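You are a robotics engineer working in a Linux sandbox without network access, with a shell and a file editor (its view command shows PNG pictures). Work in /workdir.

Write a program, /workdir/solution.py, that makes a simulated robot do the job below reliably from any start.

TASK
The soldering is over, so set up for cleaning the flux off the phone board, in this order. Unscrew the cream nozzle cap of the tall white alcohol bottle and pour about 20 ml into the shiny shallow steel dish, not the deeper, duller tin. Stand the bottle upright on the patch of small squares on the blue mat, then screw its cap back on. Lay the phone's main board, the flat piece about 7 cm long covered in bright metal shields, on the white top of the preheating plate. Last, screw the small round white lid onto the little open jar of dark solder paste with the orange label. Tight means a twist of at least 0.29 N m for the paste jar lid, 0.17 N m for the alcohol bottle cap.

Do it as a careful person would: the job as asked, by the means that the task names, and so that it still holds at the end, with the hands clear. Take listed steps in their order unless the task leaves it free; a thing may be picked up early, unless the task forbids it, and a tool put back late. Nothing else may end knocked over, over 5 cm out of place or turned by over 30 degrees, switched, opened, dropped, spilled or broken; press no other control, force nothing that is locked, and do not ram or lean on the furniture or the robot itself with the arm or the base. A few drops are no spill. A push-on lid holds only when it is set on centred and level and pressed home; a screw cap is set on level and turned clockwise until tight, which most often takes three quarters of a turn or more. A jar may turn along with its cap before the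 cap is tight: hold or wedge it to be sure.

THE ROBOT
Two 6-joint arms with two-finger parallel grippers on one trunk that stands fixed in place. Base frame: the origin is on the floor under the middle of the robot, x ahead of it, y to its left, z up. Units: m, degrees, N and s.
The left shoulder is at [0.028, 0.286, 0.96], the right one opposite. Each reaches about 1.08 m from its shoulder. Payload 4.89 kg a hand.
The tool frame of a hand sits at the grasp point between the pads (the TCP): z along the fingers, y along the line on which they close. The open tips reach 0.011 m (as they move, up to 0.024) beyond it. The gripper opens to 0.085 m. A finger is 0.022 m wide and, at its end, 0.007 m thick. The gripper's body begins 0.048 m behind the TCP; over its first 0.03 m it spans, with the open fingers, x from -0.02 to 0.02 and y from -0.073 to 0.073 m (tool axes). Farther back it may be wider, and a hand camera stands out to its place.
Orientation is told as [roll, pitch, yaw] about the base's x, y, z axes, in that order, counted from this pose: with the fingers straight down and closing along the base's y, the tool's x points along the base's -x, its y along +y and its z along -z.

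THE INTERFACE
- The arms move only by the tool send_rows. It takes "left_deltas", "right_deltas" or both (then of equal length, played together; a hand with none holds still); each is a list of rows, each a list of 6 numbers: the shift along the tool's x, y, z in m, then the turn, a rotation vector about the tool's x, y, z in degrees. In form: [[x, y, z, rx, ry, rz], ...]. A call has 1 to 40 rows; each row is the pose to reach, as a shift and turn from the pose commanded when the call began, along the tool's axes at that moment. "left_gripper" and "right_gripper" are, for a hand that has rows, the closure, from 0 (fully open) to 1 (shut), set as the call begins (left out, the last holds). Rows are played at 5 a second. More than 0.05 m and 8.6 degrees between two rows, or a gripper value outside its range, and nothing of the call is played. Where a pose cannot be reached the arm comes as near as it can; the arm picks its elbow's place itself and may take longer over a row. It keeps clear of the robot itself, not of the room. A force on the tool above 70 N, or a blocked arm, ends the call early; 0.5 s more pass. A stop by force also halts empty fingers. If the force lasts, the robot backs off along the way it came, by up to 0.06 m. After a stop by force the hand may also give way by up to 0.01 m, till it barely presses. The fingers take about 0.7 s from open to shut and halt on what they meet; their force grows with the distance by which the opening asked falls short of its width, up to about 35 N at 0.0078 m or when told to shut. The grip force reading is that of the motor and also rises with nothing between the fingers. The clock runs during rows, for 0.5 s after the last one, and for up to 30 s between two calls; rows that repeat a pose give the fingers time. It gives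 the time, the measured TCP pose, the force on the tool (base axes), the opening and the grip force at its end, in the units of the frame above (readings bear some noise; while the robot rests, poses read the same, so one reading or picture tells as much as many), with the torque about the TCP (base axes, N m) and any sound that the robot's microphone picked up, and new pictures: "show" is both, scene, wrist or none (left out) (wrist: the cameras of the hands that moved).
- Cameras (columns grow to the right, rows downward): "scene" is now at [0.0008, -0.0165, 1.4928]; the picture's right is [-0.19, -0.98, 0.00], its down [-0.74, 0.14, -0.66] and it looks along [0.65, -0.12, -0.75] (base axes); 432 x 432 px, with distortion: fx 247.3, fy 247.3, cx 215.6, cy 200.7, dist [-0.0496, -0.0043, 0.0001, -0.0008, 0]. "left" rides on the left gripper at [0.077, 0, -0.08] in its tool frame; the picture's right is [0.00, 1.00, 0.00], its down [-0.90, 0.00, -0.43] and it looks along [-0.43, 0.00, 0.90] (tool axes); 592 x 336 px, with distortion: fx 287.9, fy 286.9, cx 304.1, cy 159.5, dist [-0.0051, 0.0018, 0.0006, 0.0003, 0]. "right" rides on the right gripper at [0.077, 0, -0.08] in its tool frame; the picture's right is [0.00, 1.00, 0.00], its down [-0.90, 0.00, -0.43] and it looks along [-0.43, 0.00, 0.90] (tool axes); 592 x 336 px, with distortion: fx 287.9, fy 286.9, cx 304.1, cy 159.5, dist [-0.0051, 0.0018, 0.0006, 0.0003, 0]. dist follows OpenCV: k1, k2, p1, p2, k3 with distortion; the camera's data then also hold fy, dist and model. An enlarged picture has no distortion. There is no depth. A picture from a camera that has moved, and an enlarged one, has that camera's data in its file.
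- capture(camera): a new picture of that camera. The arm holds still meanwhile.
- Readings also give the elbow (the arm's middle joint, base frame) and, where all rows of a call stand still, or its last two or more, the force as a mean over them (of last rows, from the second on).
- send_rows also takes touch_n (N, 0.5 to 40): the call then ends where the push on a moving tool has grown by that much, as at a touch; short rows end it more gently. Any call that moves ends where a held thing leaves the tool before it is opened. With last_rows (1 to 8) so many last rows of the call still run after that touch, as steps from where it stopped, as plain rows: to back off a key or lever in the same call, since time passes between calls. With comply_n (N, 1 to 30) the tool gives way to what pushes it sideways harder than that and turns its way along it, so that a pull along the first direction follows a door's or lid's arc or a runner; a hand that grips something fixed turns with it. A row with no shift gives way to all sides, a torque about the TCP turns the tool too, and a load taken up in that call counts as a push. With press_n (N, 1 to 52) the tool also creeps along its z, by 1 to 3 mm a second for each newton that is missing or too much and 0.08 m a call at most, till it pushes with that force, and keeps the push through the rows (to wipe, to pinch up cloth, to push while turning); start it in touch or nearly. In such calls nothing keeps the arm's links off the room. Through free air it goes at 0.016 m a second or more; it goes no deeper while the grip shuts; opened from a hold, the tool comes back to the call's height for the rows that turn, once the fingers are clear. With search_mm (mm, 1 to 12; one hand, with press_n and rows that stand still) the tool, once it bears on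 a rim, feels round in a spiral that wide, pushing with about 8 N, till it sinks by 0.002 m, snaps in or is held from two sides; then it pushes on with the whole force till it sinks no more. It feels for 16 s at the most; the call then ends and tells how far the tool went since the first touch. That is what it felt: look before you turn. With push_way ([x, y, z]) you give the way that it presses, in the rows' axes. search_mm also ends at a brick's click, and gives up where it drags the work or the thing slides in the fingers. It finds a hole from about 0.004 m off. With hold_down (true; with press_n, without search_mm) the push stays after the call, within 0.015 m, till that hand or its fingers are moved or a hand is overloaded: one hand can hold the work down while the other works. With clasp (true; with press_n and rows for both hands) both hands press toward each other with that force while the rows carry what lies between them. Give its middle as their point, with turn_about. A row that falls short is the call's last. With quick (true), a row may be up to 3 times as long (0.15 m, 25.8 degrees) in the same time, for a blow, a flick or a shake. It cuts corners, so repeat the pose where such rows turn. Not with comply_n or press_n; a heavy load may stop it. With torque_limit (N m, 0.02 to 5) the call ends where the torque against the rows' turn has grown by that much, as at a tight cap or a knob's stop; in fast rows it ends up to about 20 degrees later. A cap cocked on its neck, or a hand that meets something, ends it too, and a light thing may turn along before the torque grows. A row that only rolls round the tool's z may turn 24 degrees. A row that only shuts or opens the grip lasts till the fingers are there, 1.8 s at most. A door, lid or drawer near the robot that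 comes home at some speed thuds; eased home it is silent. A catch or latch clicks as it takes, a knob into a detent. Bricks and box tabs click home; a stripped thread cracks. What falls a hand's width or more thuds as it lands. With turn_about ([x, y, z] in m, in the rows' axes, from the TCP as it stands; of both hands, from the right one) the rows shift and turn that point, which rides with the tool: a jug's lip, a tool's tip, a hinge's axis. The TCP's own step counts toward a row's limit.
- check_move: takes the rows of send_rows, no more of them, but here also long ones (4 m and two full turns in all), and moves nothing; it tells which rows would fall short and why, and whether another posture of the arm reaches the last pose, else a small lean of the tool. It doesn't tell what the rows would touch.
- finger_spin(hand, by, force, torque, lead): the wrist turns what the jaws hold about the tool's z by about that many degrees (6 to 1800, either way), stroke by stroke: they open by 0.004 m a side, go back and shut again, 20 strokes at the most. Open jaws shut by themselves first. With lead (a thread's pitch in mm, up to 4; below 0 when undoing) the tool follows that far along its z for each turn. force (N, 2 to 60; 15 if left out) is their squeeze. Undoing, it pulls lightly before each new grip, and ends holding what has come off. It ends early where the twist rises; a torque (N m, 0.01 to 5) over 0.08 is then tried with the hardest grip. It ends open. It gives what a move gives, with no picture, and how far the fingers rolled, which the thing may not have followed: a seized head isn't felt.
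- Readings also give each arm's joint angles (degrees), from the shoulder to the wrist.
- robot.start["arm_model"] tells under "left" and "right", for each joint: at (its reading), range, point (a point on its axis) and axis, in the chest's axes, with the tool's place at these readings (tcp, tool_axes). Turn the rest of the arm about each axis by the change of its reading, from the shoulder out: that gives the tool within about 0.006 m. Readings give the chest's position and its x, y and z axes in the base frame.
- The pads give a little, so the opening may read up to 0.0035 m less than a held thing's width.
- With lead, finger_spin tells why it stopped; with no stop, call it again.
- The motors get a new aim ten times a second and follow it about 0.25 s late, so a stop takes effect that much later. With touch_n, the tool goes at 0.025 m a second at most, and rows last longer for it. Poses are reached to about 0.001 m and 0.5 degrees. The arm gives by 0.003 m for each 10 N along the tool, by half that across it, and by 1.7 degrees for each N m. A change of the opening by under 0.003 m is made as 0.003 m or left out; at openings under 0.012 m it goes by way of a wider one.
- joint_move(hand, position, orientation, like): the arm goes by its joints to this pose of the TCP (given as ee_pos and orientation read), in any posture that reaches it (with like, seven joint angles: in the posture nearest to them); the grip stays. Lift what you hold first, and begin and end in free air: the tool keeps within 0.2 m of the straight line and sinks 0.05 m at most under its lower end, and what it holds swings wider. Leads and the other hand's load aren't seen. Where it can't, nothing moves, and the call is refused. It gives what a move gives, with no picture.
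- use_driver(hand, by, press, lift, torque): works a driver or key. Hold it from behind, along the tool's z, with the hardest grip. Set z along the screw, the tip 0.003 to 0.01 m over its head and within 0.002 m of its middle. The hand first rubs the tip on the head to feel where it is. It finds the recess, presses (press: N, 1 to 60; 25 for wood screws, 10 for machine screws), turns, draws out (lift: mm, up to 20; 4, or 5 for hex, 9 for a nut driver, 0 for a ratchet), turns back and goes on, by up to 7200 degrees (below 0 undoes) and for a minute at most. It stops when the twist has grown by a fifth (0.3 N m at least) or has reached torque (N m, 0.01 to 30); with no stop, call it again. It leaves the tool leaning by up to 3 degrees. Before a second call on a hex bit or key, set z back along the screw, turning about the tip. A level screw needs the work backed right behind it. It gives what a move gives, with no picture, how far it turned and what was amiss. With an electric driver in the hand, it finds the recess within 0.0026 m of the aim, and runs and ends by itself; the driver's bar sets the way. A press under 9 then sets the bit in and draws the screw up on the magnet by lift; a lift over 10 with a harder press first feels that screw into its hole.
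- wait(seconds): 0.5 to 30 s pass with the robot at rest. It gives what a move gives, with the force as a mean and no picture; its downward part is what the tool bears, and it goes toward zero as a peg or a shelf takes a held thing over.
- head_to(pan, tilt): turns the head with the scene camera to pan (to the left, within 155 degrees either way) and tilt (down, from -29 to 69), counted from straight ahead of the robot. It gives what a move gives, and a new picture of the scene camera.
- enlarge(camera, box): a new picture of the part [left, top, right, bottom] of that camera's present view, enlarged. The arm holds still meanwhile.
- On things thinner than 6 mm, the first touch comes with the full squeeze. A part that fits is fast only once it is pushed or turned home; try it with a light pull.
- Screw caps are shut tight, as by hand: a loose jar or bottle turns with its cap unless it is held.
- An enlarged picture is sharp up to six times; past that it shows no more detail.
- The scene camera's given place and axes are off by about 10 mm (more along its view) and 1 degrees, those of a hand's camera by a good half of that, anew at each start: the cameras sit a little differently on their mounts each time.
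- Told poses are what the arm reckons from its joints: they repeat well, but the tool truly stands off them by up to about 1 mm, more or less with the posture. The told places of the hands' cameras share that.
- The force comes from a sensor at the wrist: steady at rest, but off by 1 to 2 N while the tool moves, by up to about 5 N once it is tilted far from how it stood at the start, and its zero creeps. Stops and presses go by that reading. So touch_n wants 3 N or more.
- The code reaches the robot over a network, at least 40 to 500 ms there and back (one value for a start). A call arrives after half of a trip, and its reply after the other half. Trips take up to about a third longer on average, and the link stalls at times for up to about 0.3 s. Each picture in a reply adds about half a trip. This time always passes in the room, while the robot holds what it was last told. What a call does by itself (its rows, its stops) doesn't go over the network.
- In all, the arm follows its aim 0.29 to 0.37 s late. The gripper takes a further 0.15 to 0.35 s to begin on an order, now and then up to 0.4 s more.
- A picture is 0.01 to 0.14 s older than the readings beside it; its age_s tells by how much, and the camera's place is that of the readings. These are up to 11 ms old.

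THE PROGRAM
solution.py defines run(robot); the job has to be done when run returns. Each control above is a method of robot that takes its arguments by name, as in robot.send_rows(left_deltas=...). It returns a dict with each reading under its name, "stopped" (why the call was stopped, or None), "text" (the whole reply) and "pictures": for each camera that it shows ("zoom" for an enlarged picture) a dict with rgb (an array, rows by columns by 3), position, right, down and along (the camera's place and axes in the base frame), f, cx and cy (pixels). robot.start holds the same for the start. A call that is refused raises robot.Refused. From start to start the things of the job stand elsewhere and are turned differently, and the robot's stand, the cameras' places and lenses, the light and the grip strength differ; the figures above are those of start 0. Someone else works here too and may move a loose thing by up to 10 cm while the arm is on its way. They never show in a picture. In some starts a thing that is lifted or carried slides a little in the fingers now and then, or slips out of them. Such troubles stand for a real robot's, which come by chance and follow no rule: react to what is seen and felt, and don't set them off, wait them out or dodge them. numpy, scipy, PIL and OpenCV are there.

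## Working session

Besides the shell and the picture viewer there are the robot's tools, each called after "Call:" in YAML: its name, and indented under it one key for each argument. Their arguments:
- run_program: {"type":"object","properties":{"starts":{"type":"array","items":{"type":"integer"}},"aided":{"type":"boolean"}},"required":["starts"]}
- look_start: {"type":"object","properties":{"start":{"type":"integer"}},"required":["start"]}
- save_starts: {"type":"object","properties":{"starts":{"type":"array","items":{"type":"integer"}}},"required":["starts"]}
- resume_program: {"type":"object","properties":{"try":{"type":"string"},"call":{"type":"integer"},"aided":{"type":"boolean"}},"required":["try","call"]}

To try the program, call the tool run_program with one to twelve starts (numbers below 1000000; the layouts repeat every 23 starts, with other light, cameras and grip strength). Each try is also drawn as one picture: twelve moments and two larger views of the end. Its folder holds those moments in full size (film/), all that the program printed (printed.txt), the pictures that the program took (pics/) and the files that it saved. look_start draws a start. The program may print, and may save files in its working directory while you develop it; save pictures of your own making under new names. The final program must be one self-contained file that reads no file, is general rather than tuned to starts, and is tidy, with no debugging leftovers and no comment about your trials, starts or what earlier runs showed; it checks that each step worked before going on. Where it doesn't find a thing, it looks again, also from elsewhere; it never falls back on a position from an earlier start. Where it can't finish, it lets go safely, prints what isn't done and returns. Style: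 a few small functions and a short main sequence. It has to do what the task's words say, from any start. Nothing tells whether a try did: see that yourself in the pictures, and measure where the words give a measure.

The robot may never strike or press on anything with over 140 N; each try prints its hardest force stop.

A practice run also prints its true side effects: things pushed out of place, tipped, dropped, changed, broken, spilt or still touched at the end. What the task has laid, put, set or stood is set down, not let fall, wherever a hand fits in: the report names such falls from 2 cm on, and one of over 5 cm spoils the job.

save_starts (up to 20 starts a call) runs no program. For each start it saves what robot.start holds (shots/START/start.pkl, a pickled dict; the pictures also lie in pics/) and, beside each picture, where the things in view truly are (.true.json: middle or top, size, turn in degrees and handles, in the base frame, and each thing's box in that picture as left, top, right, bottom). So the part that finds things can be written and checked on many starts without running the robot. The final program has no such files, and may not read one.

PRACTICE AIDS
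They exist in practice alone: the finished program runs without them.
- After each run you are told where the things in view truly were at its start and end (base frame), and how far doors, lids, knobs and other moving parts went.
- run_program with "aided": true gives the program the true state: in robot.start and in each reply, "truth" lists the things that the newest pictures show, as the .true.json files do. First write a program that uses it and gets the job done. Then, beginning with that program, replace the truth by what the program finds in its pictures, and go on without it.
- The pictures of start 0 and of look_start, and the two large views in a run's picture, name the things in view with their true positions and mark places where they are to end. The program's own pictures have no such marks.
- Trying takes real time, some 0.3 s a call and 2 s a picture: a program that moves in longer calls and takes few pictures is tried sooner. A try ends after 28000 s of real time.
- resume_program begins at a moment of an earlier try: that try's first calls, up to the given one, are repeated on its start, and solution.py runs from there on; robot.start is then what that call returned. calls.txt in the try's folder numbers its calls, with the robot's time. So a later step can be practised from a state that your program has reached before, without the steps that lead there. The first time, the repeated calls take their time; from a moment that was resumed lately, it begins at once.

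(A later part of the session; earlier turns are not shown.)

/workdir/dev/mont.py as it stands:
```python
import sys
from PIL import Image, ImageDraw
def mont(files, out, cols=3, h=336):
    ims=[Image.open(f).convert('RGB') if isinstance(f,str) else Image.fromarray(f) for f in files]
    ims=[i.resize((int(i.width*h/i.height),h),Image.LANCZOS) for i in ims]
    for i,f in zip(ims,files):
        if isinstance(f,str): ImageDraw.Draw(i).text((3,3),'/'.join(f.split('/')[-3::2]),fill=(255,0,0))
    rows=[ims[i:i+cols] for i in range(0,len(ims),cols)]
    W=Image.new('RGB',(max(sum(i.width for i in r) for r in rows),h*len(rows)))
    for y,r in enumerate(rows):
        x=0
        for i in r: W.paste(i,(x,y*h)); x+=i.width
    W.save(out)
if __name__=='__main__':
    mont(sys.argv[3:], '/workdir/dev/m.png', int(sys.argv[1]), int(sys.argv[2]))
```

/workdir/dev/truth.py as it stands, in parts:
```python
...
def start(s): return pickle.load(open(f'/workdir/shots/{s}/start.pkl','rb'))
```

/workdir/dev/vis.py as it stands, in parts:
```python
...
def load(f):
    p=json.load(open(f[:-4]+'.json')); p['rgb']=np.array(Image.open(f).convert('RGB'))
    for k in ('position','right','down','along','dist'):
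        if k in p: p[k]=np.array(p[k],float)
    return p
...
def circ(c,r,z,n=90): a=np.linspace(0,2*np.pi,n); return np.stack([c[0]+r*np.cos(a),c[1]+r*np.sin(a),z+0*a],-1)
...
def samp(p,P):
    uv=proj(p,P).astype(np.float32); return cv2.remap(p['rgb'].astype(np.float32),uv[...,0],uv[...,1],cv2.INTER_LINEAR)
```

Call:
run_program:
  starts: [26,27,29,31,32,34,36,37,38,42,44,45]
  aided: true

```text
start 26: the program ran to its end; ended at 62 s after 26 calls; force stops 0; side effects: none; picture: runs/016_start26/film.png
truly, at the start (base frame, m): alcohol bottle middle [0.635, -0.011, 0.803], turned 0.0 degrees; steel dipping dish middle [0.629, 0.08, 0.764], turned -127.0 degrees; mat screw grid top [0.549, 0.174, 0.753], turned -90.0 degrees; phone main board middle [0.475, -0.062, 0.751], turned 124.0 degrees; preheating plate top top [0.805, -0.06, 0.829], turned -90.0 degrees; solder paste jar middle [0.425, 0.165, 0.769], turned 52.0 degrees; tweezers arm middle [0.677, 0.311, 0.757], turned to -0.0 degrees (shut 0.0, open 3.0); marker pen cap middle [0.653, 0.322, 0.757], turned -1.0 degrees; purple screwdriver middle [0.671, 0.303, 0.757], turned 2.0 degrees; tweezers middle [0.677, 0.318, 0.754], turned -177.0 degrees; solder mask vial middle [0.672, 0.408, 0.759], turned 1.0 degrees; vibration motor middle [0.631, 0.357, 0.754], turned -90.0 degrees; boot lead middle [0.669, 0.408, 0.759], turned -91.0 degrees; iron stand middle [0.735, 0.265, 0.772], turned -90.0 degrees; solder mask vial cap middle [0.672, 0.418, 0.759], turned 1.0 degrees; marker pen middle [0.653, 0.272, 0.757], turned -1.0 degrees
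truly, at the end (base frame, m): alcohol bottle middle [0.635, -0.011, 0.803], turned 0.0 degrees; steel dipping dish middle [0.629, 0.08, 0.764], turned -127.0 degrees; mat screw grid top [0.549, 0.174, 0.753], turned -90.0 degrees; phone main board middle [0.475, -0.062, 0.751], turned 124.0 degrees; preheating plate top top [0.805, -0.06, 0.829], turned -90.0 degrees; solder paste jar middle [0.425, 0.165, 0.769], turned 52.0 degrees; paste jar lid middle [0.52, 0.24, 0.757], turned -90.0 degrees; stencil case middle [0.462, 0.3, 0.754], turned -90.0 degrees; plastic pry pick middle [0.495, 0.3, 0.753], turned -90.0 degrees; phone battery middle [0.567, 0.32, 0.76], turned -91.0 degrees; opened phone middle [0.579, 0.318, 0.757], turned -91.0 degrees; grey screwdriver middle [0.479, 0.393, 0.761], turned 125.0 degrees; alcohol bottle cap middle [0.635, -0.011, 0.865], turned 0.0 degrees; toothbrush middle [0.475, 0.467, 0.758], turned 129.0 degrees; iron stand middle [0.735, 0.265, 0.772], turned -90.0 degrees; crumpled tissue middle [0.55, 0.49, 0.76]
truly, parts that move: tweezers arm turns from 0 (shut) to 3 (open) degrees: -0 at the start, -0 to -0 on the way, -0 at the end; plate temperature dial turns from 0 (shut) to 270 (open) degrees: 0 at the start, 0 to 0 on the way, 0 at the end; preheating plate switch turns from 0 (shut) to 44 (open) degrees: -0 at the start, -0 to -0 on the way, -0 at the end

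start 27: the program ran to its end; ended at 63 s after 24 calls; force stops 0; side effects: none; picture: runs/016_start27/film.png
truly, at the start (base frame, m): alcohol bottle middle [0.618, -0.045, 0.803], turned -49.0 degrees; steel dipping dish middle [0.518, -0.038, 0.764], turned -166.0 degrees; mat screw grid top [0.599, 0.124, 0.753], turned -90.0 degrees; phone main board middle [0.607, -0.112, 0.751], turned -17.0 degrees; preheating plate top top [0.855, -0.11, 0.829], turned -90.0 degrees; solder paste jar middle [0.662, 0.127, 0.768], turned 52.0 degrees; phone battery middle [0.617, 0.27, 0.76], turned -91.0 degrees; opened phone middle [0.629, 0.268, 0.757], turned -91.0 degrees; flux syringe middle [0.562, 0.328, 0.762], turned 118.0 degrees; paste jar lid middle [0.57, 0.19, 0.757], turned -90.0 degrees; marker pen cap middle [0.703, 0.272, 0.757], turned -1.0 degrees; alcohol bottle cap middle [0.618, -0.045, 0.865], turned -49.0 degrees; earpiece speaker middle [0.554, 0.298, 0.754], turned -89.0 degrees; plastic pry pick middle [0.545, 0.25, 0.753], turned -90.0 degrees; vibration motor middle [0.681, 0.307, 0.754], turned -90.0 degrees; flux syringe cap middle [0.529, 0.31, 0.762], turned 118.0 degrees
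truly, at the end (base frame, m): alcohol bottle middle [0.618, -0.045, 0.803], turned -49.0 degrees; steel dipping dish middle [0.518, -0.038, 0.764], turned -166.0 degrees; mat screw grid top [0.599, 0.124, 0.753], turned -90.0 degrees; phone main board middle [0.607, -0.112, 0.751], turned -17.0 degrees; preheating plate top top [0.855, -0.11, 0.829], turned -90.0 degrees; solder paste jar middle [0.662, 0.127, 0.768], turned 52.0 degrees; marker pen middle [0.703, 0.222, 0.757], turned -1.0 degrees; paste jar lid middle [0.57, 0.19, 0.757], turned -90.0 degrees; iron stand middle [0.785, 0.215, 0.772], turned -90.0 degrees; opened phone middle [0.629, 0.268, 0.757], turned -91.0 degrees; tweezers arm middle [0.727, 0.261, 0.757], turned to -0.0 degrees (shut 0.0, open 3.0); purple screwdriver middle [0.721, 0.253, 0.757], turned 2.0 degrees; phone battery middle [0.617, 0.27, 0.76], turned -91.0 degrees; tweezers middle [0.727, 0.268, 0.754], turned -177.0 degrees; alcohol bottle cap middle [0.618, -0.045, 0.865], turned -49.0 degrees; plastic pry pick middle [0.545, 0.25, 0.753], turned -90.0 degrees
truly, parts that move: plate temperature dial turns from 0 (shut) to 270 (open) degrees: 0 at the start, 0 to 0 on the way, 0 at the end; preheating plate switch turns from 0 (shut) to 44 (open) degrees: -0 at the start, -0 to -0 on the way, -0 at the end; tweezers arm turns from 0 (shut) to 3 (open) degrees: -0 at the start, -0 to -0 on the way, -0 at the end

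start 29: the program ran to its end; ended at 61 s after 26 calls; force stops 0; side effects: none; picture: runs/016_start29/film.png
truly, at the start (base frame, m): alcohol bottle middle [0.53, 0.085, 0.803], turned 5.0 degrees; steel dipping dish middle [0.639, 0.078, 0.764], turned -107.0 degrees; mat screw grid top [0.549, 0.174, 0.753], turned -90.0 degrees; phone main board middle [0.589, -0.022, 0.751], turned 110.0 degrees; preheating plate top top [0.805, -0.06, 0.829], turned -90.0 degrees; solder paste jar middle [0.537, 0.187, 0.768], turned -155.0 degrees; phone battery middle [0.567, 0.32, 0.76], turned -91.0 degrees; opened phone middle [0.579, 0.318, 0.757], turned -91.0 degrees; marker pen cap middle [0.653, 0.322, 0.757], turned -1.0 degrees; vibration motor middle [0.631, 0.357, 0.754], turned -90.0 degrees; flex cable middle [0.583, 0.389, 0.755], turned -90.0 degrees; proximity sensor middle [0.634, 0.387, 0.754], turned -90.0 degrees; purple screwdriver middle [0.671, 0.303, 0.757], turned 2.0 degrees; coin motor middle [0.616, 0.405, 0.754], turned -90.0 degrees; tweezers arm middle [0.677, 0.311, 0.757], turned to -0.0 degrees (shut 0.0, open 3.0); flux syringe middle [0.512, 0.378, 0.762], turned 118.0 degrees
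truly, at the end (base frame, m): alcohol bottle middle [0.53, 0.085, 0.803], turned 5.0 degrees; steel dipping dish middle [0.639, 0.078, 0.764], turned -107.0 degrees; mat screw grid top [0.549, 0.174, 0.753], turned -90.0 degrees; phone main board middle [0.589, -0.022, 0.751], turned 110.0 degrees; preheating plate top top [0.805, -0.06, 0.829], turned -90.0 degrees; solder paste jar middle [0.537, 0.187, 0.768], turned -155.0 degrees; alcohol bottle cap middle [0.53, 0.085, 0.865], turned 5.0 degrees; paste jar lid middle [0.52, 0.24, 0.757], turned -90.0 degrees; plastic pry pick middle [0.495, 0.3, 0.753], turned -90.0 degrees; phone battery middle [0.567, 0.32, 0.76], turned -91.0 degrees; opened phone middle [0.579, 0.318, 0.757], turned -91.0 degrees; stencil case middle [0.462, 0.3, 0.754], turned -90.0 degrees; marker pen middle [0.653, 0.272, 0.757], turned -1.0 degrees; marker pen cap middle [0.653, 0.322, 0.757], turned -1.0 degrees; purple screwdriver middle [0.671, 0.303, 0.757], turned 2.0 degrees; tweezers arm middle [0.677, 0.311, 0.757], turned to -0.0 degrees (shut 0.0, open 3.0)
truly, parts that move: tweezers arm turns from 0 (shut) to 3 (open) degrees: -0 at the start, -0 to -0 on the way, -0 at the end; plate temperature dial turns from 0 (shut) to 270 (open) degrees: 0 at the start, 0 to 0 on the way, 0 at the end; preheating plate switch turns from 0 (shut) to 44 (open) degrees: -0 at the start, -0 to -0 on the way, -0 at the end

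start 31: the program ran to its end; ended at 60 s after 24 calls; force stops 0; side effects: none; picture: runs/016_start31/film.png
truly, at the start (base frame, m): alcohol bottle middle [0.465, -0.048, 0.803], turned 159.0 degrees; steel dipping dish middle [0.548, -0.143, 0.764], turned -130.0 degrees; mat screw grid top [0.549, 0.174, 0.753], turned -90.0 degrees; phone main board middle [0.426, -0.119, 0.751], turned 132.0 degrees; preheating plate top top [0.805, -0.06, 0.829], turned -90.0 degrees; solder paste jar middle [0.44, 0.156, 0.768], turned 5.0 degrees; preheating plate switch middle [0.717, -0.14, 0.775], turned to -0.0 degrees (shut 0.0, open 44.0); scrap tin middle [0.655, -0.16, 0.768], turned -90.0 degrees; scrap shield middle [0.655, -0.174, 0.755], turned 0.0 degrees; scrap shield middle [0.643, -0.153, 0.755], turned -120.0 degrees; scrap shield middle [0.667, -0.153, 0.755], turned 120.0 degrees; plate temperature dial middle [0.72, -0.084, 0.779], turned to 0.0 degrees (shut 0.0, open 270.0); alcohol bottle cap middle [0.465, -0.048, 0.865], turned 159.0 degrees; paste jar lid middle [0.52, 0.24, 0.757], turned -90.0 degrees; phone battery middle [0.567, 0.32, 0.76], turned -91.0 degrees; preheating plate middle [0.804, -0.06, 0.789], turned -90.0 degrees
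truly, at the end (base frame, m): alcohol bottle middle [0.465, -0.048, 0.803], turned 159.0 degrees; steel dipping dish middle [0.548, -0.143, 0.764], turned -130.0 degrees; mat screw grid top [0.549, 0.174, 0.753], turned -90.0 degrees; phone main board middle [0.426, -0.119, 0.751], turned 132.0 degrees; preheating plate top top [0.805, -0.06, 0.829], turned -90.0 degrees; solder paste jar middle [0.44, 0.156, 0.768], turned 5.0 degrees; paste jar lid middle [0.52, 0.24, 0.757], turned -90.0 degrees; stencil case middle [0.462, 0.3, 0.754], turned -90.0 degrees; plastic pry pick middle [0.495, 0.3, 0.753], turned -90.0 degrees; alcohol bottle cap middle [0.465, -0.048, 0.865], turned 159.0 degrees; opened phone middle [0.579, 0.318, 0.757], turned -91.0 degrees; grey screwdriver middle [0.479, 0.393, 0.761], turned 125.0 degrees; flux syringe middle [0.512, 0.378, 0.762], turned 118.0 degrees; iron stand middle [0.735, 0.265, 0.772], turned -90.0 degrees; toothbrush middle [0.475, 0.467, 0.758], turned 129.0 degrees; preheating plate cord middle [0.781, 0.106, 0.766]
truly, parts that move: preheating plate switch turns from 0 (shut) to 44 (open) degrees: -0 at the start, -0 to -0 on the way, -0 at the end; plate temperature dial turns from 0 (shut) to 270 (open) degrees: 0 at the start, 0 to 0 on the way, 0 at the end

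start 32: the program ran to its end; ended at 59 s after 26 calls; force stops 0; side effects: none; picture: runs/016_start32/film.png
truly, at the start (base frame, m): alcohol bottle middle [0.538, 0.07, 0.803], turned -177.0 degrees; steel dipping dish middle [0.565, -0.062, 0.764], turned 170.0 degrees; mat screw grid top [0.549, 0.174, 0.753], turned -90.0 degrees; phone main board middle [0.47, -0.06, 0.751], turned -44.0 degrees; preheating plate top top [0.805, -0.06, 0.829], turned -90.0 degrees; solder paste jar middle [0.455, 0.146, 0.768], turned 55.0 degrees; scrap tin middle [0.655, -0.16, 0.768], turned -90.0 degrees; preheating plate switch middle [0.717, -0.14, 0.775], turned to -0.0 degrees (shut 0.0, open 44.0); plate temperature dial middle [0.72, -0.084, 0.779], turned to 0.0 degrees (shut 0.0, open 270.0); scrap shield middle [0.643, -0.153, 0.755], turned -120.0 degrees; scrap shield middle [0.667, -0.153, 0.755], turned 120.0 degrees; scrap shield middle [0.655, -0.174, 0.755], turned 0.0 degrees; alcohol bottle cap middle [0.538, 0.07, 0.865], turned -177.0 degrees; preheating plate middle [0.804, -0.06, 0.789], turned -90.0 degrees; marker pen cap middle [0.653, 0.322, 0.757], turned -1.0 degrees; tweezers arm middle [0.677, 0.311, 0.757], turned to -0.0 degrees (shut 0.0, open 3.0)
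truly, at the end (base frame, m): alcohol bottle middle [0.538, 0.07, 0.803], turned -177.0 degrees; steel dipping dish middle [0.565, -0.062, 0.764], turned 170.0 degrees; mat screw grid top [0.549, 0.174, 0.753], turned -90.0 degrees; phone main board middle [0.47, -0.06, 0.751], turned -44.0 degrees; preheating plate top top [0.805, -0.06, 0.829], turned -90.0 degrees; solder paste jar middle [0.455, 0.146, 0.768], turned 55.0 degrees; alcohol bottle cap middle [0.538, 0.07, 0.865], turned -177.0 degrees; paste jar lid middle [0.52, 0.24, 0.757], turned -90.0 degrees; stencil case middle [0.462, 0.3, 0.754], turned -90.0 degrees; plastic pry pick middle [0.495, 0.3, 0.753], turned -90.0 degrees; opened phone middle [0.579, 0.318, 0.757], turned -91.0 degrees; grey screwdriver middle [0.479, 0.393, 0.761], turned 125.0 degrees; flux syringe middle [0.512, 0.378, 0.762], turned 118.0 degrees; toothbrush middle [0.475, 0.467, 0.758], turned 129.0 degrees; preheating plate cord middle [0.781, 0.106, 0.766]; plate temperature dial middle [0.72, -0.084, 0.779], turned to 0.0 degrees (shut 0.0, open 270.0)
truly, parts that move: preheating plate switch turns from 0 (shut) to 44 (open) degrees: -0 at the start, -0 to -0 on the way, -0 at the end; plate temperature dial turns from 0 (shut) to 270 (open) degrees: 0 at the start, 0 to 0 on the way, 0 at the end; tweezers arm turns from 0 (shut) to 3 (open) degrees: -0 at the start, -0 to -0 on the way, -0 at the end

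start 34: the program ran to its end; ended at 60 s after 24 calls; force stops 0; side effects: none; picture: runs/016_start34/film.png
truly, at the start (base frame, m): alcohol bottle middle [0.498, -0.178, 0.803], turned 121.0 degrees; steel dipping dish middle [0.66, -0.07, 0.764], turned 79.0 degrees; mat screw grid top [0.549, 0.124, 0.753], turned -90.0 degrees; phone main board middle [0.572, -0.192, 0.751], turned 62.0 degrees; preheating plate top top [0.805, -0.11, 0.829], turned -90.0 degrees; solder paste jar middle [0.426, 0.127, 0.769], turned 35.0 degrees; paste jar lid middle [0.52, 0.19, 0.757], turned -90.0 degrees; plastic pry pick middle [0.495, 0.25, 0.753], turned -90.0 degrees; phone battery middle [0.567, 0.27, 0.76], turned -91.0 degrees; alcohol bottle cap middle [0.498, -0.178, 0.865], turned 121.0 degrees; opened phone middle [0.579, 0.268, 0.757], turned -91.0 degrees; stencil case middle [0.462, 0.25, 0.754], turned -90.0 degrees; earpiece speaker middle [0.504, 0.298, 0.754], turned -89.0 degrees; flux syringe cap middle [0.479, 0.31, 0.762], turned 118.0 degrees; flux syringe middle [0.512, 0.328, 0.762], turned 118.0 degrees; marker pen middle [0.653, 0.222, 0.757], turned -1.0 degrees
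truly, at the end (base frame, m): alcohol bottle middle [0.498, -0.178, 0.803], turned 121.0 degrees; steel dipping dish middle [0.66, -0.07, 0.764], turned 79.0 degrees; mat screw grid top [0.549, 0.124, 0.753], turned -90.0 degrees; phone main board middle [0.572, -0.192, 0.751], turned 62.0 degrees; preheating plate top top [0.805, -0.11, 0.829], turned -90.0 degrees; solder paste jar middle [0.426, 0.127, 0.769], turned 35.0 degrees; paste jar lid middle [0.52, 0.19, 0.757], turned -90.0 degrees; stencil case middle [0.462, 0.25, 0.754], turned -90.0 degrees; plastic pry pick middle [0.495, 0.25, 0.753], turned -90.0 degrees; opened phone middle [0.579, 0.268, 0.757], turned -91.0 degrees; grey screwdriver middle [0.478, 0.343, 0.761], turned 125.0 degrees; alcohol bottle cap middle [0.498, -0.178, 0.865], turned 121.0 degrees; toothbrush middle [0.475, 0.417, 0.758], turned 129.0 degrees; iron stand middle [0.735, 0.215, 0.772], turned -90.0 degrees; scrap tin middle [0.655, -0.21, 0.768], turned -90.0 degrees; crumpled tissue middle [0.55, 0.44, 0.76]
truly, parts that move: plate temperature dial turns from 0 (shut) to 270 (open) degrees: 0 at the start, 0 to 0 on the way, 0 at the end; preheating plate switch turns from 0 (shut) to 44 (open) degrees: -0 at the start, -0 to -0 on the way, -0 at the end

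start 36: the program ran to its end; ended at 65 s after 24 calls; force stops 0; side effects: none; picture: runs/016_start36/film.png
truly, at the start (base frame, m): alcohol bottle middle [0.527, -0.062, 0.803], turned -173.0 degrees; steel dipping dish middle [0.693, -0.05, 0.764], turned -1.0 degrees; mat screw grid top [0.599, 0.174, 0.753], turned -90.0 degrees; phone main board middle [0.53, 0.013, 0.751], turned -113.0 degrees; preheating plate top top [0.855, -0.06, 0.829], turned -90.0 degrees; solder paste jar middle [0.588, 0.149, 0.768], turned -17.0 degrees; scrap tin middle [0.705, -0.16, 0.768], turned -90.0 degrees; scrap shield middle [0.705, -0.174, 0.755], turned 0.0 degrees; alcohol bottle cap middle [0.527, -0.062, 0.865], turned -173.0 degrees; scrap shield middle [0.693, -0.153, 0.755], turned -120.0 degrees; scrap shield middle [0.717, -0.153, 0.755], turned 120.0 degrees; phone battery middle [0.617, 0.32, 0.76], turned -91.0 degrees; opened phone middle [0.629, 0.318, 0.757], turned -91.0 degrees; marker pen cap middle [0.703, 0.322, 0.757], turned -1.0 degrees; preheating plate switch middle [0.767, -0.14, 0.775], turned to -0.0 degrees (shut 0.0, open 44.0); vibration motor middle [0.681, 0.357, 0.754], turned -90.0 degrees
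truly, at the end (base frame, m): alcohol bottle middle [0.527, -0.062, 0.803], turned -173.0 degrees; steel dipping dish middle [0.693, -0.05, 0.764], turned -1.0 degrees; mat screw grid top [0.599, 0.174, 0.753], turned -90.0 degrees; phone main board middle [0.53, 0.013, 0.751], turned -113.0 degrees; preheating plate top top [0.855, -0.06, 0.829], turned -90.0 degrees; solder paste jar middle [0.588, 0.149, 0.768], turned -17.0 degrees; paste jar lid middle [0.57, 0.24, 0.757], turned -90.0 degrees; plastic pry pick middle [0.545, 0.3, 0.753], turned -90.0 degrees; marker pen middle [0.703, 0.272, 0.757], turned -1.0 degrees; stencil case middle [0.512, 0.3, 0.754], turned -90.0 degrees; phone battery middle [0.617, 0.32, 0.76], turned -91.0 degrees; opened phone middle [0.629, 0.318, 0.757], turned -91.0 degrees; alcohol bottle cap middle [0.527, -0.062, 0.865], turned -173.0 degrees; purple screwdriver middle [0.721, 0.303, 0.757], turned 2.0 degrees; iron stand middle [0.785, 0.265, 0.772], turned -90.0 degrees; flux syringe middle [0.562, 0.378, 0.762], turned 118.0 degrees
truly, parts that move: preheating plate switch turns from 0 (shut) to 44 (open) degrees: -0 at the start, -0 to -0 on the way, -0 at the end; plate temperature dial turns from 0 (shut) to 270 (open) degrees: 0 at the start, 0 to 0 on the way, 0 at the end; tweezers arm turns from 0 (shut) to 3 (open) degrees: -0 at the start, -0 to -0 on the way, -0 at the end

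start 37: the program ran to its end; ended at 11 s after 4 calls; force stops 0; side effects: none; picture: runs/016_start37/film.png
truly, at the start (base frame, m): alcohol bottle middle [0.382, -0.08, 0.803], turned 175.0 degrees; steel dipping dish middle [0.499, -0.215, 0.764], turned 19.0 degrees; mat screw grid top [0.499, 0.124, 0.753], turned -90.0 degrees; phone main board middle [0.491, -0.118, 0.751], turned -42.0 degrees; preheating plate top top [0.755, -0.11, 0.829], turned -90.0 degrees; solder paste jar middle [0.555, 0.186, 0.768], turned 95.0 degrees; marker pen middle [0.603, 0.222, 0.757], turned -1.0 degrees; tweezers arm middle [0.627, 0.261, 0.757], turned to -0.0 degrees (shut 0.0, open 3.0); iron stand middle [0.685, 0.215, 0.772], turned -90.0 degrees; purple screwdriver middle [0.621, 0.253, 0.757], turned 2.0 degrees; marker pen cap middle [0.603, 0.272, 0.757], turned -1.0 degrees; tweezers middle [0.627, 0.268, 0.754], turned -177.0 degrees; opened phone middle [0.529, 0.268, 0.757], turned -91.0 degrees; phone battery middle [0.517, 0.27, 0.76], turned -91.0 degrees; vibration motor middle [0.581, 0.307, 0.754], turned -90.0 degrees; scrap shield middle [0.605, -0.224, 0.755], turned 0.0 degrees
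truly, at the end (base frame, m): alcohol bottle middle [0.382, -0.08, 0.803], turned 175.0 degrees; steel dipping dish middle [0.499, -0.215, 0.764], turned 19.0 degrees; mat screw grid top [0.499, 0.124, 0.753], turned -90.0 degrees; phone main board middle [0.491, -0.118, 0.751], turned -42.0 degrees; preheating plate top top [0.755, -0.11, 0.829], turned -90.0 degrees; solder paste jar middle [0.555, 0.186, 0.768], turned 95.0 degrees; alcohol bottle cap middle [0.382, -0.08, 0.865], turned 175.0 degrees; plate temperature dial middle [0.67, -0.134, 0.779], turned to 0.0 degrees (shut 0.0, open 270.0); phone battery middle [0.517, 0.27, 0.76], turned -91.0 degrees; flux syringe middle [0.462, 0.328, 0.762], turned 118.0 degrees; scrap tin middle [0.605, -0.21, 0.768], turned -90.0 degrees; opened phone middle [0.529, 0.268, 0.757], turned -91.0 degrees; flex cable middle [0.533, 0.339, 0.755], turned -90.0 degrees; preheating plate switch middle [0.667, -0.19, 0.775], turned to -0.0 degrees (shut 0.0, open 44.0); vibration motor middle [0.581, 0.307, 0.754], turned -90.0 degrees; flux syringe cap middle [0.429, 0.31, 0.762], turned 118.0 degrees
truly, parts that move: tweezers arm turns from 0 (shut) to 3 (open) degrees: -0 at the start, -0 to -0 on the way, -0 at the end; preheating plate switch turns from 0 (shut) to 44 (open) degrees: -0 at the start, -0 to -0 on the way, -0 at the end; plate temperature dial turns from 0 (shut) to 270 (open) degrees: 0 at the start, 0 to 0 on the way, 0 at the end
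KeyError('paste jar lid')

start 38: the program ran to its end; ended at 62 s after 26 calls; force stops 0; side effects: none; picture: runs/016_start38/film.png
truly, at the start (base frame, m): alcohol bottle middle [0.578, -0.015, 0.803], turned -161.0 degrees; steel dipping dish middle [0.663, -0.046, 0.764], turned 110.0 degrees; mat screw grid top [0.549, 0.174, 0.753], turned -90.0 degrees; phone main board middle [0.435, 0.076, 0.751], turned -170.0 degrees; preheating plate top top [0.805, -0.06, 0.829], turned -90.0 degrees; solder paste jar middle [0.542, 0.167, 0.768], turned 31.0 degrees; alcohol bottle cap middle [0.578, -0.015, 0.865], turned -161.0 degrees; scrap tin middle [0.655, -0.16, 0.768], turned -90.0 degrees; scrap shield middle [0.655, -0.174, 0.755], turned 0.0 degrees; scrap shield middle [0.643, -0.153, 0.755], turned -120.0 degrees; scrap shield middle [0.667, -0.153, 0.755], turned 120.0 degrees; preheating plate switch middle [0.717, -0.14, 0.775], turned to -0.0 degrees (shut 0.0, open 44.0); solder mask vial middle [0.672, 0.408, 0.759], turned 1.0 degrees; vibration motor middle [0.631, 0.357, 0.754], turned -90.0 degrees; proximity sensor middle [0.634, 0.387, 0.754], turned -90.0 degrees; coin motor middle [0.616, 0.405, 0.754], turned -90.0 degrees
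truly, at the end (base frame, m): alcohol bottle middle [0.578, -0.015, 0.803], turned -161.0 degrees; steel dipping dish middle [0.663, -0.046, 0.764], turned 110.0 degrees; mat screw grid top [0.549, 0.174, 0.753], turned -90.0 degrees; phone main board middle [0.435, 0.076, 0.751], turned -170.0 degrees; preheating plate top top [0.805, -0.06, 0.829], turned -90.0 degrees; solder paste jar middle [0.542, 0.167, 0.768], turned 31.0 degrees; paste jar lid middle [0.52, 0.24, 0.757], turned -90.0 degrees; plastic pry pick middle [0.495, 0.3, 0.753], turned -90.0 degrees; marker pen middle [0.653, 0.272, 0.757], turned -1.0 degrees; phone battery middle [0.567, 0.32, 0.76], turned -91.0 degrees; opened phone middle [0.579, 0.318, 0.757], turned -91.0 degrees; stencil case middle [0.462, 0.3, 0.754], turned -90.0 degrees; alcohol bottle cap middle [0.578, -0.015, 0.865], turned -161.0 degrees; purple screwdriver middle [0.671, 0.303, 0.757], turned 2.0 degrees; iron stand middle [0.735, 0.265, 0.772], turned -90.0 degrees; flux syringe middle [0.512, 0.378, 0.762], turned 118.0 degrees
truly, parts that move: preheating plate switch turns from 0 (shut) to 44 (open) degrees: -0 at the start, -0 to -0 on the way, -0 at the end; plate temperature dial turns from 0 (shut) to 270 (open) degrees: 0 at the start, 0 to 0 on the way, 0 at the end; tweezers arm turns from 0 (shut) to 3 (open) degrees: -0 at the start, -0 to -0 on the way, -0 at the end

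start 42: the program ran to its end; ended at 10 s after 4 calls; force stops 0; side effects: none; picture: runs/016_start42/film.png
truly, at the start (base frame, m): alcohol bottle middle [0.406, 0.025, 0.803], turned 50.0 degrees; steel dipping dish middle [0.613, 0.021, 0.764], turned 136.0 degrees; mat screw grid top [0.499, 0.124, 0.753], turned -90.0 degrees; phone main board middle [0.485, -0.114, 0.751], turned 39.0 degrees; preheating plate top top [0.755, -0.11, 0.829], turned -90.0 degrees; solder paste jar middle [0.502, 0.135, 0.768], turned 137.0 degrees; preheating plate switch middle [0.667, -0.19, 0.775], turned to -0.0 degrees (shut 0.0, open 44.0); scrap tin middle [0.605, -0.21, 0.768], turned -90.0 degrees; scrap shield middle [0.605, -0.224, 0.755], turned 0.0 degrees; plate temperature dial middle [0.67, -0.134, 0.779], turned to 0.0 degrees (shut 0.0, open 270.0); scrap shield middle [0.617, -0.203, 0.755], turned 120.0 degrees; scrap shield middle [0.593, -0.203, 0.755], turned -120.0 degrees; preheating plate middle [0.754, -0.11, 0.789], turned -90.0 degrees; marker pen cap middle [0.603, 0.272, 0.757], turned -1.0 degrees; phone battery middle [0.517, 0.27, 0.76], turned -91.0 degrees; vibration motor middle [0.581, 0.307, 0.754], turned -90.0 degrees
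truly, at the end (base frame, m): alcohol bottle middle [0.406, 0.025, 0.803], turned 50.0 degrees; steel dipping dish middle [0.613, 0.021, 0.764], turned 136.0 degrees; mat screw grid top [0.499, 0.124, 0.753], turned -90.0 degrees; phone main board middle [0.485, -0.114, 0.751], turned 39.0 degrees; preheating plate top top [0.755, -0.11, 0.829], turned -90.0 degrees; solder paste jar middle [0.502, 0.135, 0.768], turned 137.0 degrees; alcohol bottle cap middle [0.406, 0.025, 0.865], turned 50.0 degrees; plate temperature dial middle [0.67, -0.134, 0.779], turned to 0.0 degrees (shut 0.0, open 270.0); phone battery middle [0.517, 0.27, 0.76], turned -91.0 degrees; scrap tin middle [0.605, -0.21, 0.768], turned -90.0 degrees; flux syringe middle [0.462, 0.328, 0.762], turned 118.0 degrees; opened phone middle [0.529, 0.268, 0.757], turned -91.0 degrees; preheating plate switch middle [0.667, -0.19, 0.775], turned to -0.0 degrees (shut 0.0, open 44.0); flex cable middle [0.533, 0.339, 0.755], turned -90.0 degrees; vibration motor middle [0.581, 0.307, 0.754], turned -90.0 degrees; flux syringe cap middle [0.429, 0.31, 0.762], turned 118.0 degrees
truly, parts that move: preheating plate switch turns from 0 (shut) to 44 (open) degrees: -0 at the start, -0 to -0 on the way, -0 at the end; plate temperature dial turns from 0 (shut) to 270 (open) degrees: 0 at the start, 0 to 0 on the way, 0 at the end
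KeyError('paste jar lid')

start 44: the program ran to its end; ended at 56 s after 24 calls; force stops 0; side effects: none; picture: runs/016_start44/film.png
truly, at the start (base frame, m): alcohol bottle middle [0.519, -0.133, 0.803], turned -39.0 degrees; steel dipping dish middle [0.68, 0.01, 0.764], turned -10.0 degrees; mat screw grid top [0.599, 0.174, 0.753], turned -90.0 degrees; phone main board middle [0.585, -0.137, 0.751], turned 166.0 degrees; preheating plate top top [0.855, -0.06, 0.829], turned -90.0 degrees; solder paste jar middle [0.654, 0.229, 0.768], turned -141.0 degrees; alcohol bottle cap middle [0.519, -0.133, 0.865], turned -39.0 degrees; marker pen middle [0.703, 0.272, 0.757], turned -1.0 degrees; paste jar lid middle [0.57, 0.24, 0.757], turned -90.0 degrees; phone battery middle [0.617, 0.32, 0.76], turned -91.0 degrees; opened phone middle [0.629, 0.318, 0.757], turned -91.0 degrees; marker pen cap middle [0.703, 0.322, 0.757], turned -1.0 degrees; purple screwdriver middle [0.721, 0.303, 0.757], turned 2.0 degrees; tweezers arm middle [0.727, 0.311, 0.757], turned to -0.0 degrees (shut 0.0, open 3.0); tweezers middle [0.727, 0.318, 0.754], turned -177.0 degrees; iron stand middle [0.785, 0.265, 0.772], turned -90.0 degrees
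truly, at the end (base frame, m): alcohol bottle middle [0.519, -0.133, 0.803], turned -39.0 degrees; steel dipping dish middle [0.68, 0.01, 0.764], turned -10.0 degrees; mat screw grid top [0.599, 0.174, 0.753], turned -90.0 degrees; preheating plate top top [0.855, -0.06, 0.829], turned -90.0 degrees; solder paste jar middle [0.654, 0.229, 0.768], turned -141.0 degrees; marker pen middle [0.703, 0.272, 0.757], turned -1.0 degrees; paste jar lid middle [0.57, 0.24, 0.757], turned -90.0 degrees; opened phone middle [0.629, 0.318, 0.757], turned -91.0 degrees; phone battery middle [0.617, 0.32, 0.76], turned -91.0 degrees; marker pen cap middle [0.703, 0.322, 0.757], turned -1.0 degrees; purple screwdriver middle [0.721, 0.303, 0.757], turned 2.0 degrees; tweezers arm middle [0.727, 0.311, 0.757], turned to -0.0 degrees (shut 0.0, open 3.0); tweezers middle [0.727, 0.318, 0.754], turned -177.0 degrees; iron stand middle [0.785, 0.265, 0.772], turned -90.0 degrees; plastic pry pick middle [0.545, 0.3, 0.753], turned -90.0 degrees; stencil case middle [0.512, 0.3, 0.754], turned -90.0 degrees
truly, parts that move: tweezers arm turns from 0 (shut) to 3 (open) degrees: -0 at the start, -0 to -0 on the way, -0 at the end; plate temperature dial turns from 0 (shut) to 270 (open) degrees: 0 at the start, 0 to 0 on the way, 0 at the end; preheating plate switch turns from 0 (shut) to 44 (open) degrees: -0 at the start, -0 to -0 on the way, -0 at the end

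start 45: the program ran to its end; ended at 60 s after 26 calls; force stops 0; side effects: none; picture: runs/016_start45/film.png
truly, at the start (base frame, m): alcohol bottle middle [0.461, -0.159, 0.803], turned 68.0 degrees; steel dipping dish middle [0.641, 0.016, 0.764], turned -156.0 degrees; mat screw grid top [0.549, 0.124, 0.753], turned -90.0 degrees; phone main board middle [0.452, -0.003, 0.751], turned -152.0 degrees; preheating plate top top [0.805, -0.11, 0.829], turned -90.0 degrees; solder paste jar middle [0.617, 0.123, 0.768], turned -82.0 degrees; solder mask vial middle [0.672, 0.358, 0.759], turned 1.0 degrees; solder mask vial cap middle [0.672, 0.368, 0.759], turned 1.0 degrees; boot lead middle [0.669, 0.358, 0.759], turned -91.0 degrees; proximity sensor middle [0.634, 0.337, 0.754], turned -90.0 degrees; marker pen cap middle [0.653, 0.272, 0.757], turned -1.0 degrees; vibration motor middle [0.631, 0.307, 0.754], turned -90.0 degrees; purple screwdriver middle [0.671, 0.253, 0.757], turned 2.0 degrees; coin motor middle [0.616, 0.355, 0.754], turned -90.0 degrees; tweezers arm middle [0.677, 0.261, 0.757], turned to -0.0 degrees (shut 0.0, open 3.0); rear camera middle [0.615, 0.375, 0.755], turned -90.0 degrees
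truly, at the end (base frame, m): alcohol bottle middle [0.461, -0.159, 0.803], turned 68.0 degrees; steel dipping dish middle [0.641, 0.016, 0.764], turned -156.0 degrees; mat screw grid top [0.549, 0.124, 0.753], turned -90.0 degrees; phone main board middle [0.452, -0.003, 0.751], turned -152.0 degrees; preheating plate top top [0.805, -0.11, 0.829], turned -90.0 degrees; solder paste jar middle [0.617, 0.123, 0.768], turned -82.0 degrees; marker pen middle [0.653, 0.222, 0.757], turned -1.0 degrees; paste jar lid middle [0.52, 0.19, 0.757], turned -90.0 degrees; iron stand middle [0.735, 0.215, 0.772], turned -90.0 degrees; opened phone middle [0.579, 0.268, 0.757], turned -91.0 degrees; tweezers arm middle [0.677, 0.261, 0.757], turned to -0.0 degrees (shut 0.0, open 3.0); purple screwdriver middle [0.671, 0.253, 0.757], turned 2.0 degrees; phone battery middle [0.567, 0.27, 0.76], turned -91.0 degrees; preheating plate cord middle [0.781, 0.056, 0.766]; plastic pry pick middle [0.495, 0.25, 0.753], turned -90.0 degrees; stencil case middle [0.462, 0.25, 0.754], turned -90.0 degrees
truly, parts that move: tweezers arm turns from 0 (shut) to 3 (open) degrees: -0 at the start, -0 to -0 on the way, -0 at the end; plate temperature dial turns from 0 (shut) to 270 (open) degrees: 0 at the start, 0 to 0 on the way, 0 at the end; preheating plate switch turns from 0 (shut) to 44 (open) degrees: -0 at the start, -0 to -0 on the way, -0 at the end
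```

```bash
cd /workdir/dev; cat > data.py <<'EOF'
import pickle, glob, re, numpy as np
from vis import *
DS={int(re.search(r'start(\d+)',f).group(1)):pickle.load(open(f,'rb')) for f in sorted(glob.glob('/workdir/runs/016_start*/shots.pkl'))}
for S in DS.values():
    for e in S.values():
        for k in ('position','right','down','along','dist'):
            if k in e['pic']: e['pic'][k]=np.array(e['pic'][k],float)
def tc(e,n): t=e['T'][n]; return np.array(t.get('centre',t.get('top')))
EOF
python - <<'EOF'
from data import *
print({k:v for k,v in DS[26]['survey0_right']['pic'].items() if k!='rgb'}); print({k:v for k,v in DS[26]['dish2']['pic'].items() if k!='rgb'})
mont([DS[s]['survey0_right']['pic']['rgb'] for s in (26,27,31,36,37,42)]+[DS[s]['survey1_right']['pic']['rgb'] for s in (26,36,42)]+[DS[s]['survey2_right']['pic']['rgb'] for s in (37,44)]+[DS[45]['survey0_left']['pic']['rgb']],'m.png',3,300)
EOF
```

```text
{'position': array([ 0.5604, -0.0482,  1.1455]), 'right': array([-0.0016,  1.    , -0.0013]), 'down': array([ 1.    ,  0.0016, -0.0063]), 'along': array([-0.0063, -0.0013, -1.    ]), 'f': 287.9, 'cx': 304.1, 'cy': 159.5, 'fy': 286.9, 'dist': array([-0.0051,  0.0018,  0.0006,  0.0003,  0.    ]), 'model': 'radial', 'age_s': 0.079}
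{'position': array([0.536 , 0.2985, 0.944 ]), 'right': array([-0.9202, -0.3914,  0.0036]), 'down': array([-0.3036,  0.7078, -0.6379]), 'along': array([ 0.2471, -0.5881, -0.7702]), 'f': 1197.9, 'cx': 300.6, 'cy': 453.5, 'age_s': 0.079}
```

View /workdir/dev/m.png

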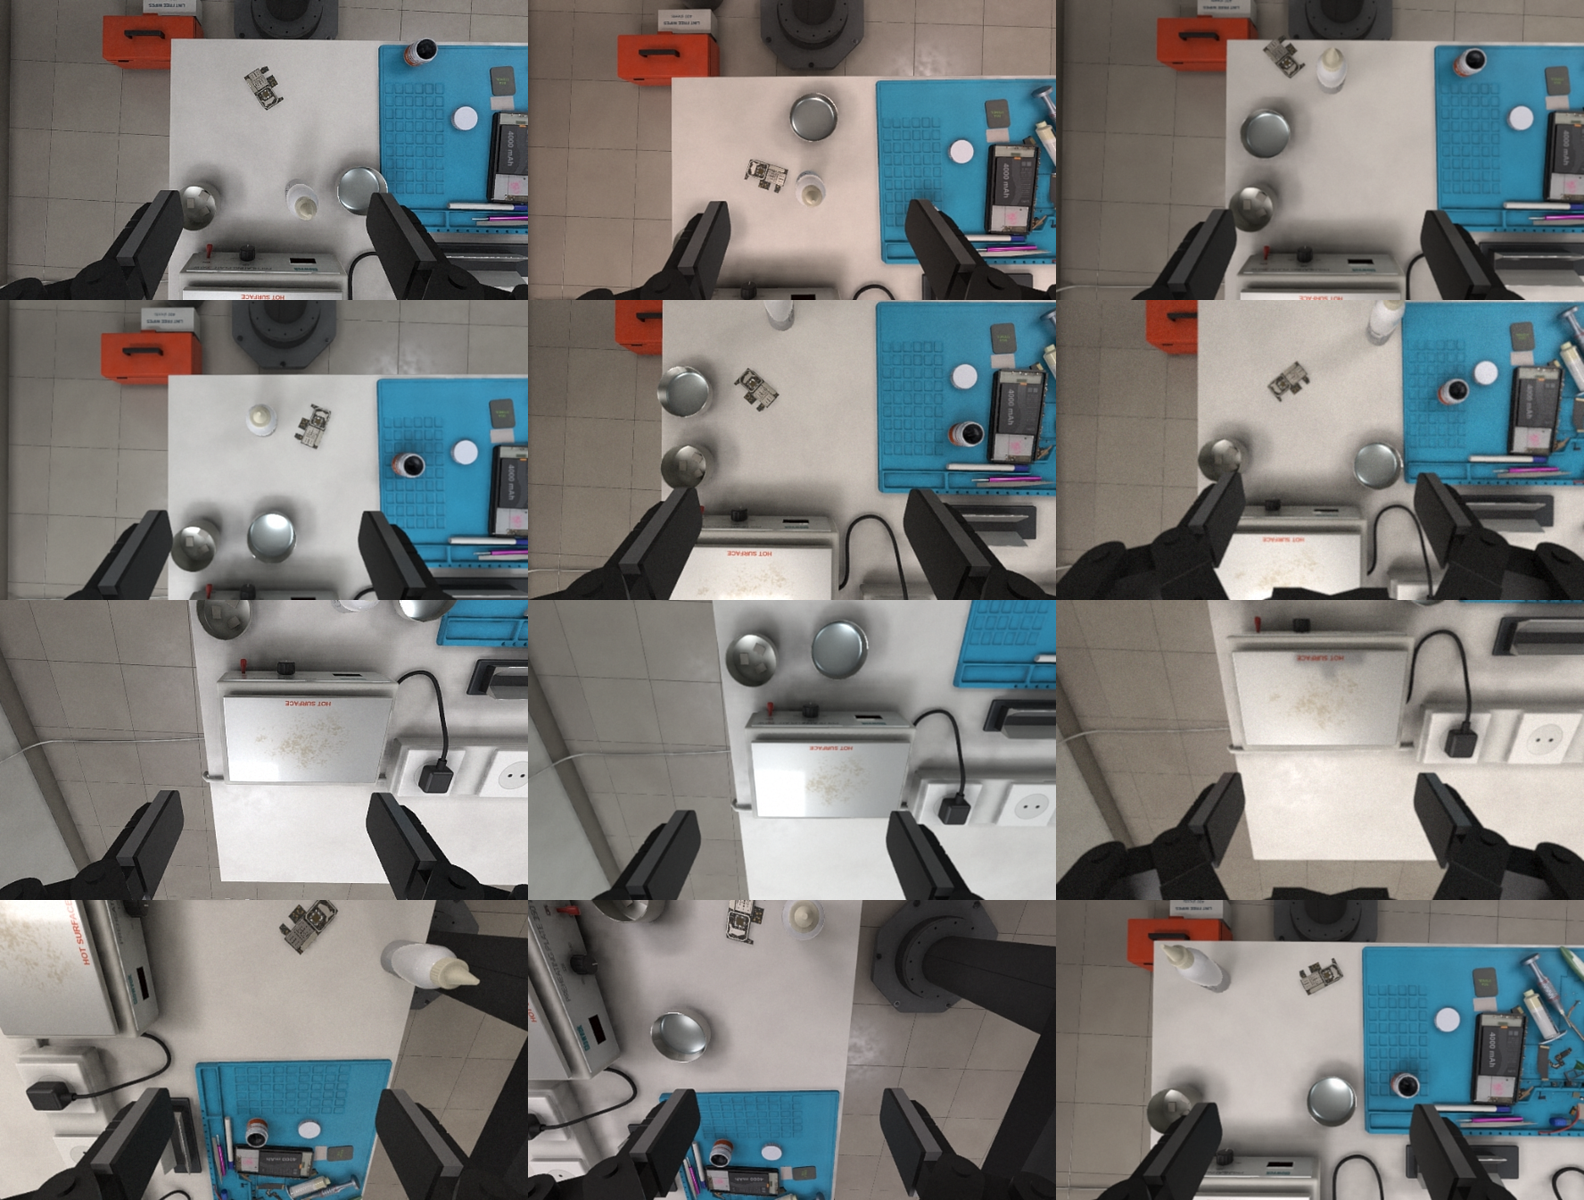

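```bash
cd /workdir/dev; python - <<'EOF'
from data import *
np.set_printoptions(precision=2)
def col(e,P):
    v=samp(e['pic'],np.array(P).reshape(1,-1,3))[0]; v=np.log(np.median(v,0)+8); return np.array([v.mean(), v[0]-v[1], v[2]-v[1]])
def white(p):
    l=np.log(p['rgb'][::4,::4].reshape(-1,3)+8.); f=np.c_[l.mean(1),l[:,0]-l[:,1],l[:,2]-l[:,1]]
    f=f[np.abs(f[:,1:]).max(1)<.25]; f=f[f[:,0]>np.percentile(f[:,0],70)]; return np.median(f,0)
for s,S in DS.items():
    if 'cap1' not in S: continue
    w=white(S['survey0_left']['pic'])
    print(s,'W',w,white(S['cap1']['pic'])-w,white(S['dish1']['pic'])-w,white(S['lid1']['pic'])-w,end=' ')
    for t in ('survey0_left','cap1'): e=S[t]; print('cap',col(e,circ(tc(e,'alcohol bottle'),.007,.858))-w,end=' ')
    e=S['survey0_left']; print('dish',col(e,circ(tc(e,'steel dipping dish'),.015,.765))-w,end=' ')
    e=S['survey0_right']; G=tc(e,'mat screw grid'); print('tin',col(e,circ(G+[.106,-.334,0],.015,.775))-white(e['pic']),end=' ')
    e=S['lid1']; print('lid',col(e,circ(tc(e,'paste jar lid'),.007,.76))-w)
ims=[]
for s in (26,36,42,31):
    im=DS[s]['survey0_right']['pic']['rgb']; ims+= [im[190:336,100:250], im[190:336,360:510]]
mont([np.uint8((i/255.)**.6*255) for i in ims],'m.png',4,420)
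EOF
```

```text
26 W [5.57 0.   0.  ] [0. 0. 0.] [-0.05 -0.01  0.02] [-0.16  0.    0.  ] cap [-0.2   0.   -0.05] cap [-0.12 -0.01 -0.06] dish [-0.41 -0.06  0.03] tin [-0.88  0.01 -0.06] lid [ 0. -0.  0.]
27 W [ 5.41  0.05 -0.  ] [-0.11 -0.   -0.  ] [-0.1 -0.   0. ] [-0.25 -0.01  0.  ] cap [-0.2  -0.   -0.07] cap [-0.3   0.   -0.07] dish [-0.49 -0.05  0.  ] tin [-0.89 -0.02  0.01] lid [ 0.03 -0.04  0.07]
29 W [ 5.33  0.04 -0.03] [-0.02 -0.    0.  ] [-0.11 -0.    0.  ] [-0.19 -0.02  0.02] cap [-0.09  0.01 -0.06] cap [-0.3  -0.01 -0.07] dish [-0.48 -0.05  0.  ] tin [-1.2  -0.02  0.02] lid [ 0.04 -0.04  0.08]
31 W [ 5.21  0.03 -0.04] [ 0.08 -0.    0.  ] [-0.02  0.    0.  ] [-0.23 -0.01  0.02] cap [-0.17  0.01 -0.08] cap [-0.33  0.02 -0.09] dish [-0.57 -0.04  0.01] tin [-0.62 -0.01 -0.02] lid [-0.   -0.04  0.08]
32 W [ 5.34  0.04 -0.04] [ 0.03 -0.    0.  ] [-0. -0.  0.] [-0.08 -0.01  0.02] cap [-0.23  0.   -0.06] cap [-0.15  0.01 -0.04] dish [-0.37 -0.04  0.  ] tin [-0.41  0.01 -0.02] lid [ 0.14 -0.04  0.08]
34 W [ 5.27 -0.01  0.  ] [-0.04 -0.    0.  ] [ 0.04 -0.    0.  ] [ 0.01 -0.    0.  ] cap [-0.25  0.01 -0.08] cap [-0.26  0.   -0.09] dish [-0.22 -0.05  0.01] tin [-0.72 -0.01 -0.04] lid [ 0.06 -0.04  0.08]
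36 W [ 5.28  0.02 -0.01] [ 0.14 -0.    0.  ] [ 0.12 -0.    0.  ] [-0.01 -0.01  0.01] cap [-0.17  0.01 -0.08] cap [-0.11  0.   -0.09] dish [-0.19 -0.05  0.01] tin [-0.52  0.01 -0.03] lid [ 0.08 -0.04  0.08]
38 W [ 5.2   0.06 -0.03] [ 0.01 -0.    0.  ] [-0.01 -0.   -0.  ] [-0.22 -0.02  0.02] cap [-0.15 -0.01 -0.02] cap [-0.27 -0.   -0.08] dish [-0.18 -0.05  0.02] tin [-0.61  0.01 -0.05] lid [-0.03 -0.04  0.08]
44 W [ 5.24  0.01 -0.02] [ 0.14 -0.    0.  ] [ 0.08 -0.    0.  ] [ 0.12 -0.01  0.01] cap [-0.21  0.   -0.08] cap [-0.13  0.01 -0.08] dish [-0.32 -0.05  0.01] tin [-0.84  0.01 -0.04] lid [ 0.19 -0.04  0.07]
45 W [ 5.28  0.04 -0.03] [ 0.04 -0.    0.  ] [ 0.02 -0.    0.  ] [-0.16 -0.01  0.01] cap [-0.36  0.01 -0.07] cap [-0.19  0.01 -0.07] dish [-0.3  -0.06  0.01] tin [-0.91 -0.02 -0.01] lid [ 0.13 -0.04  0.08]
```

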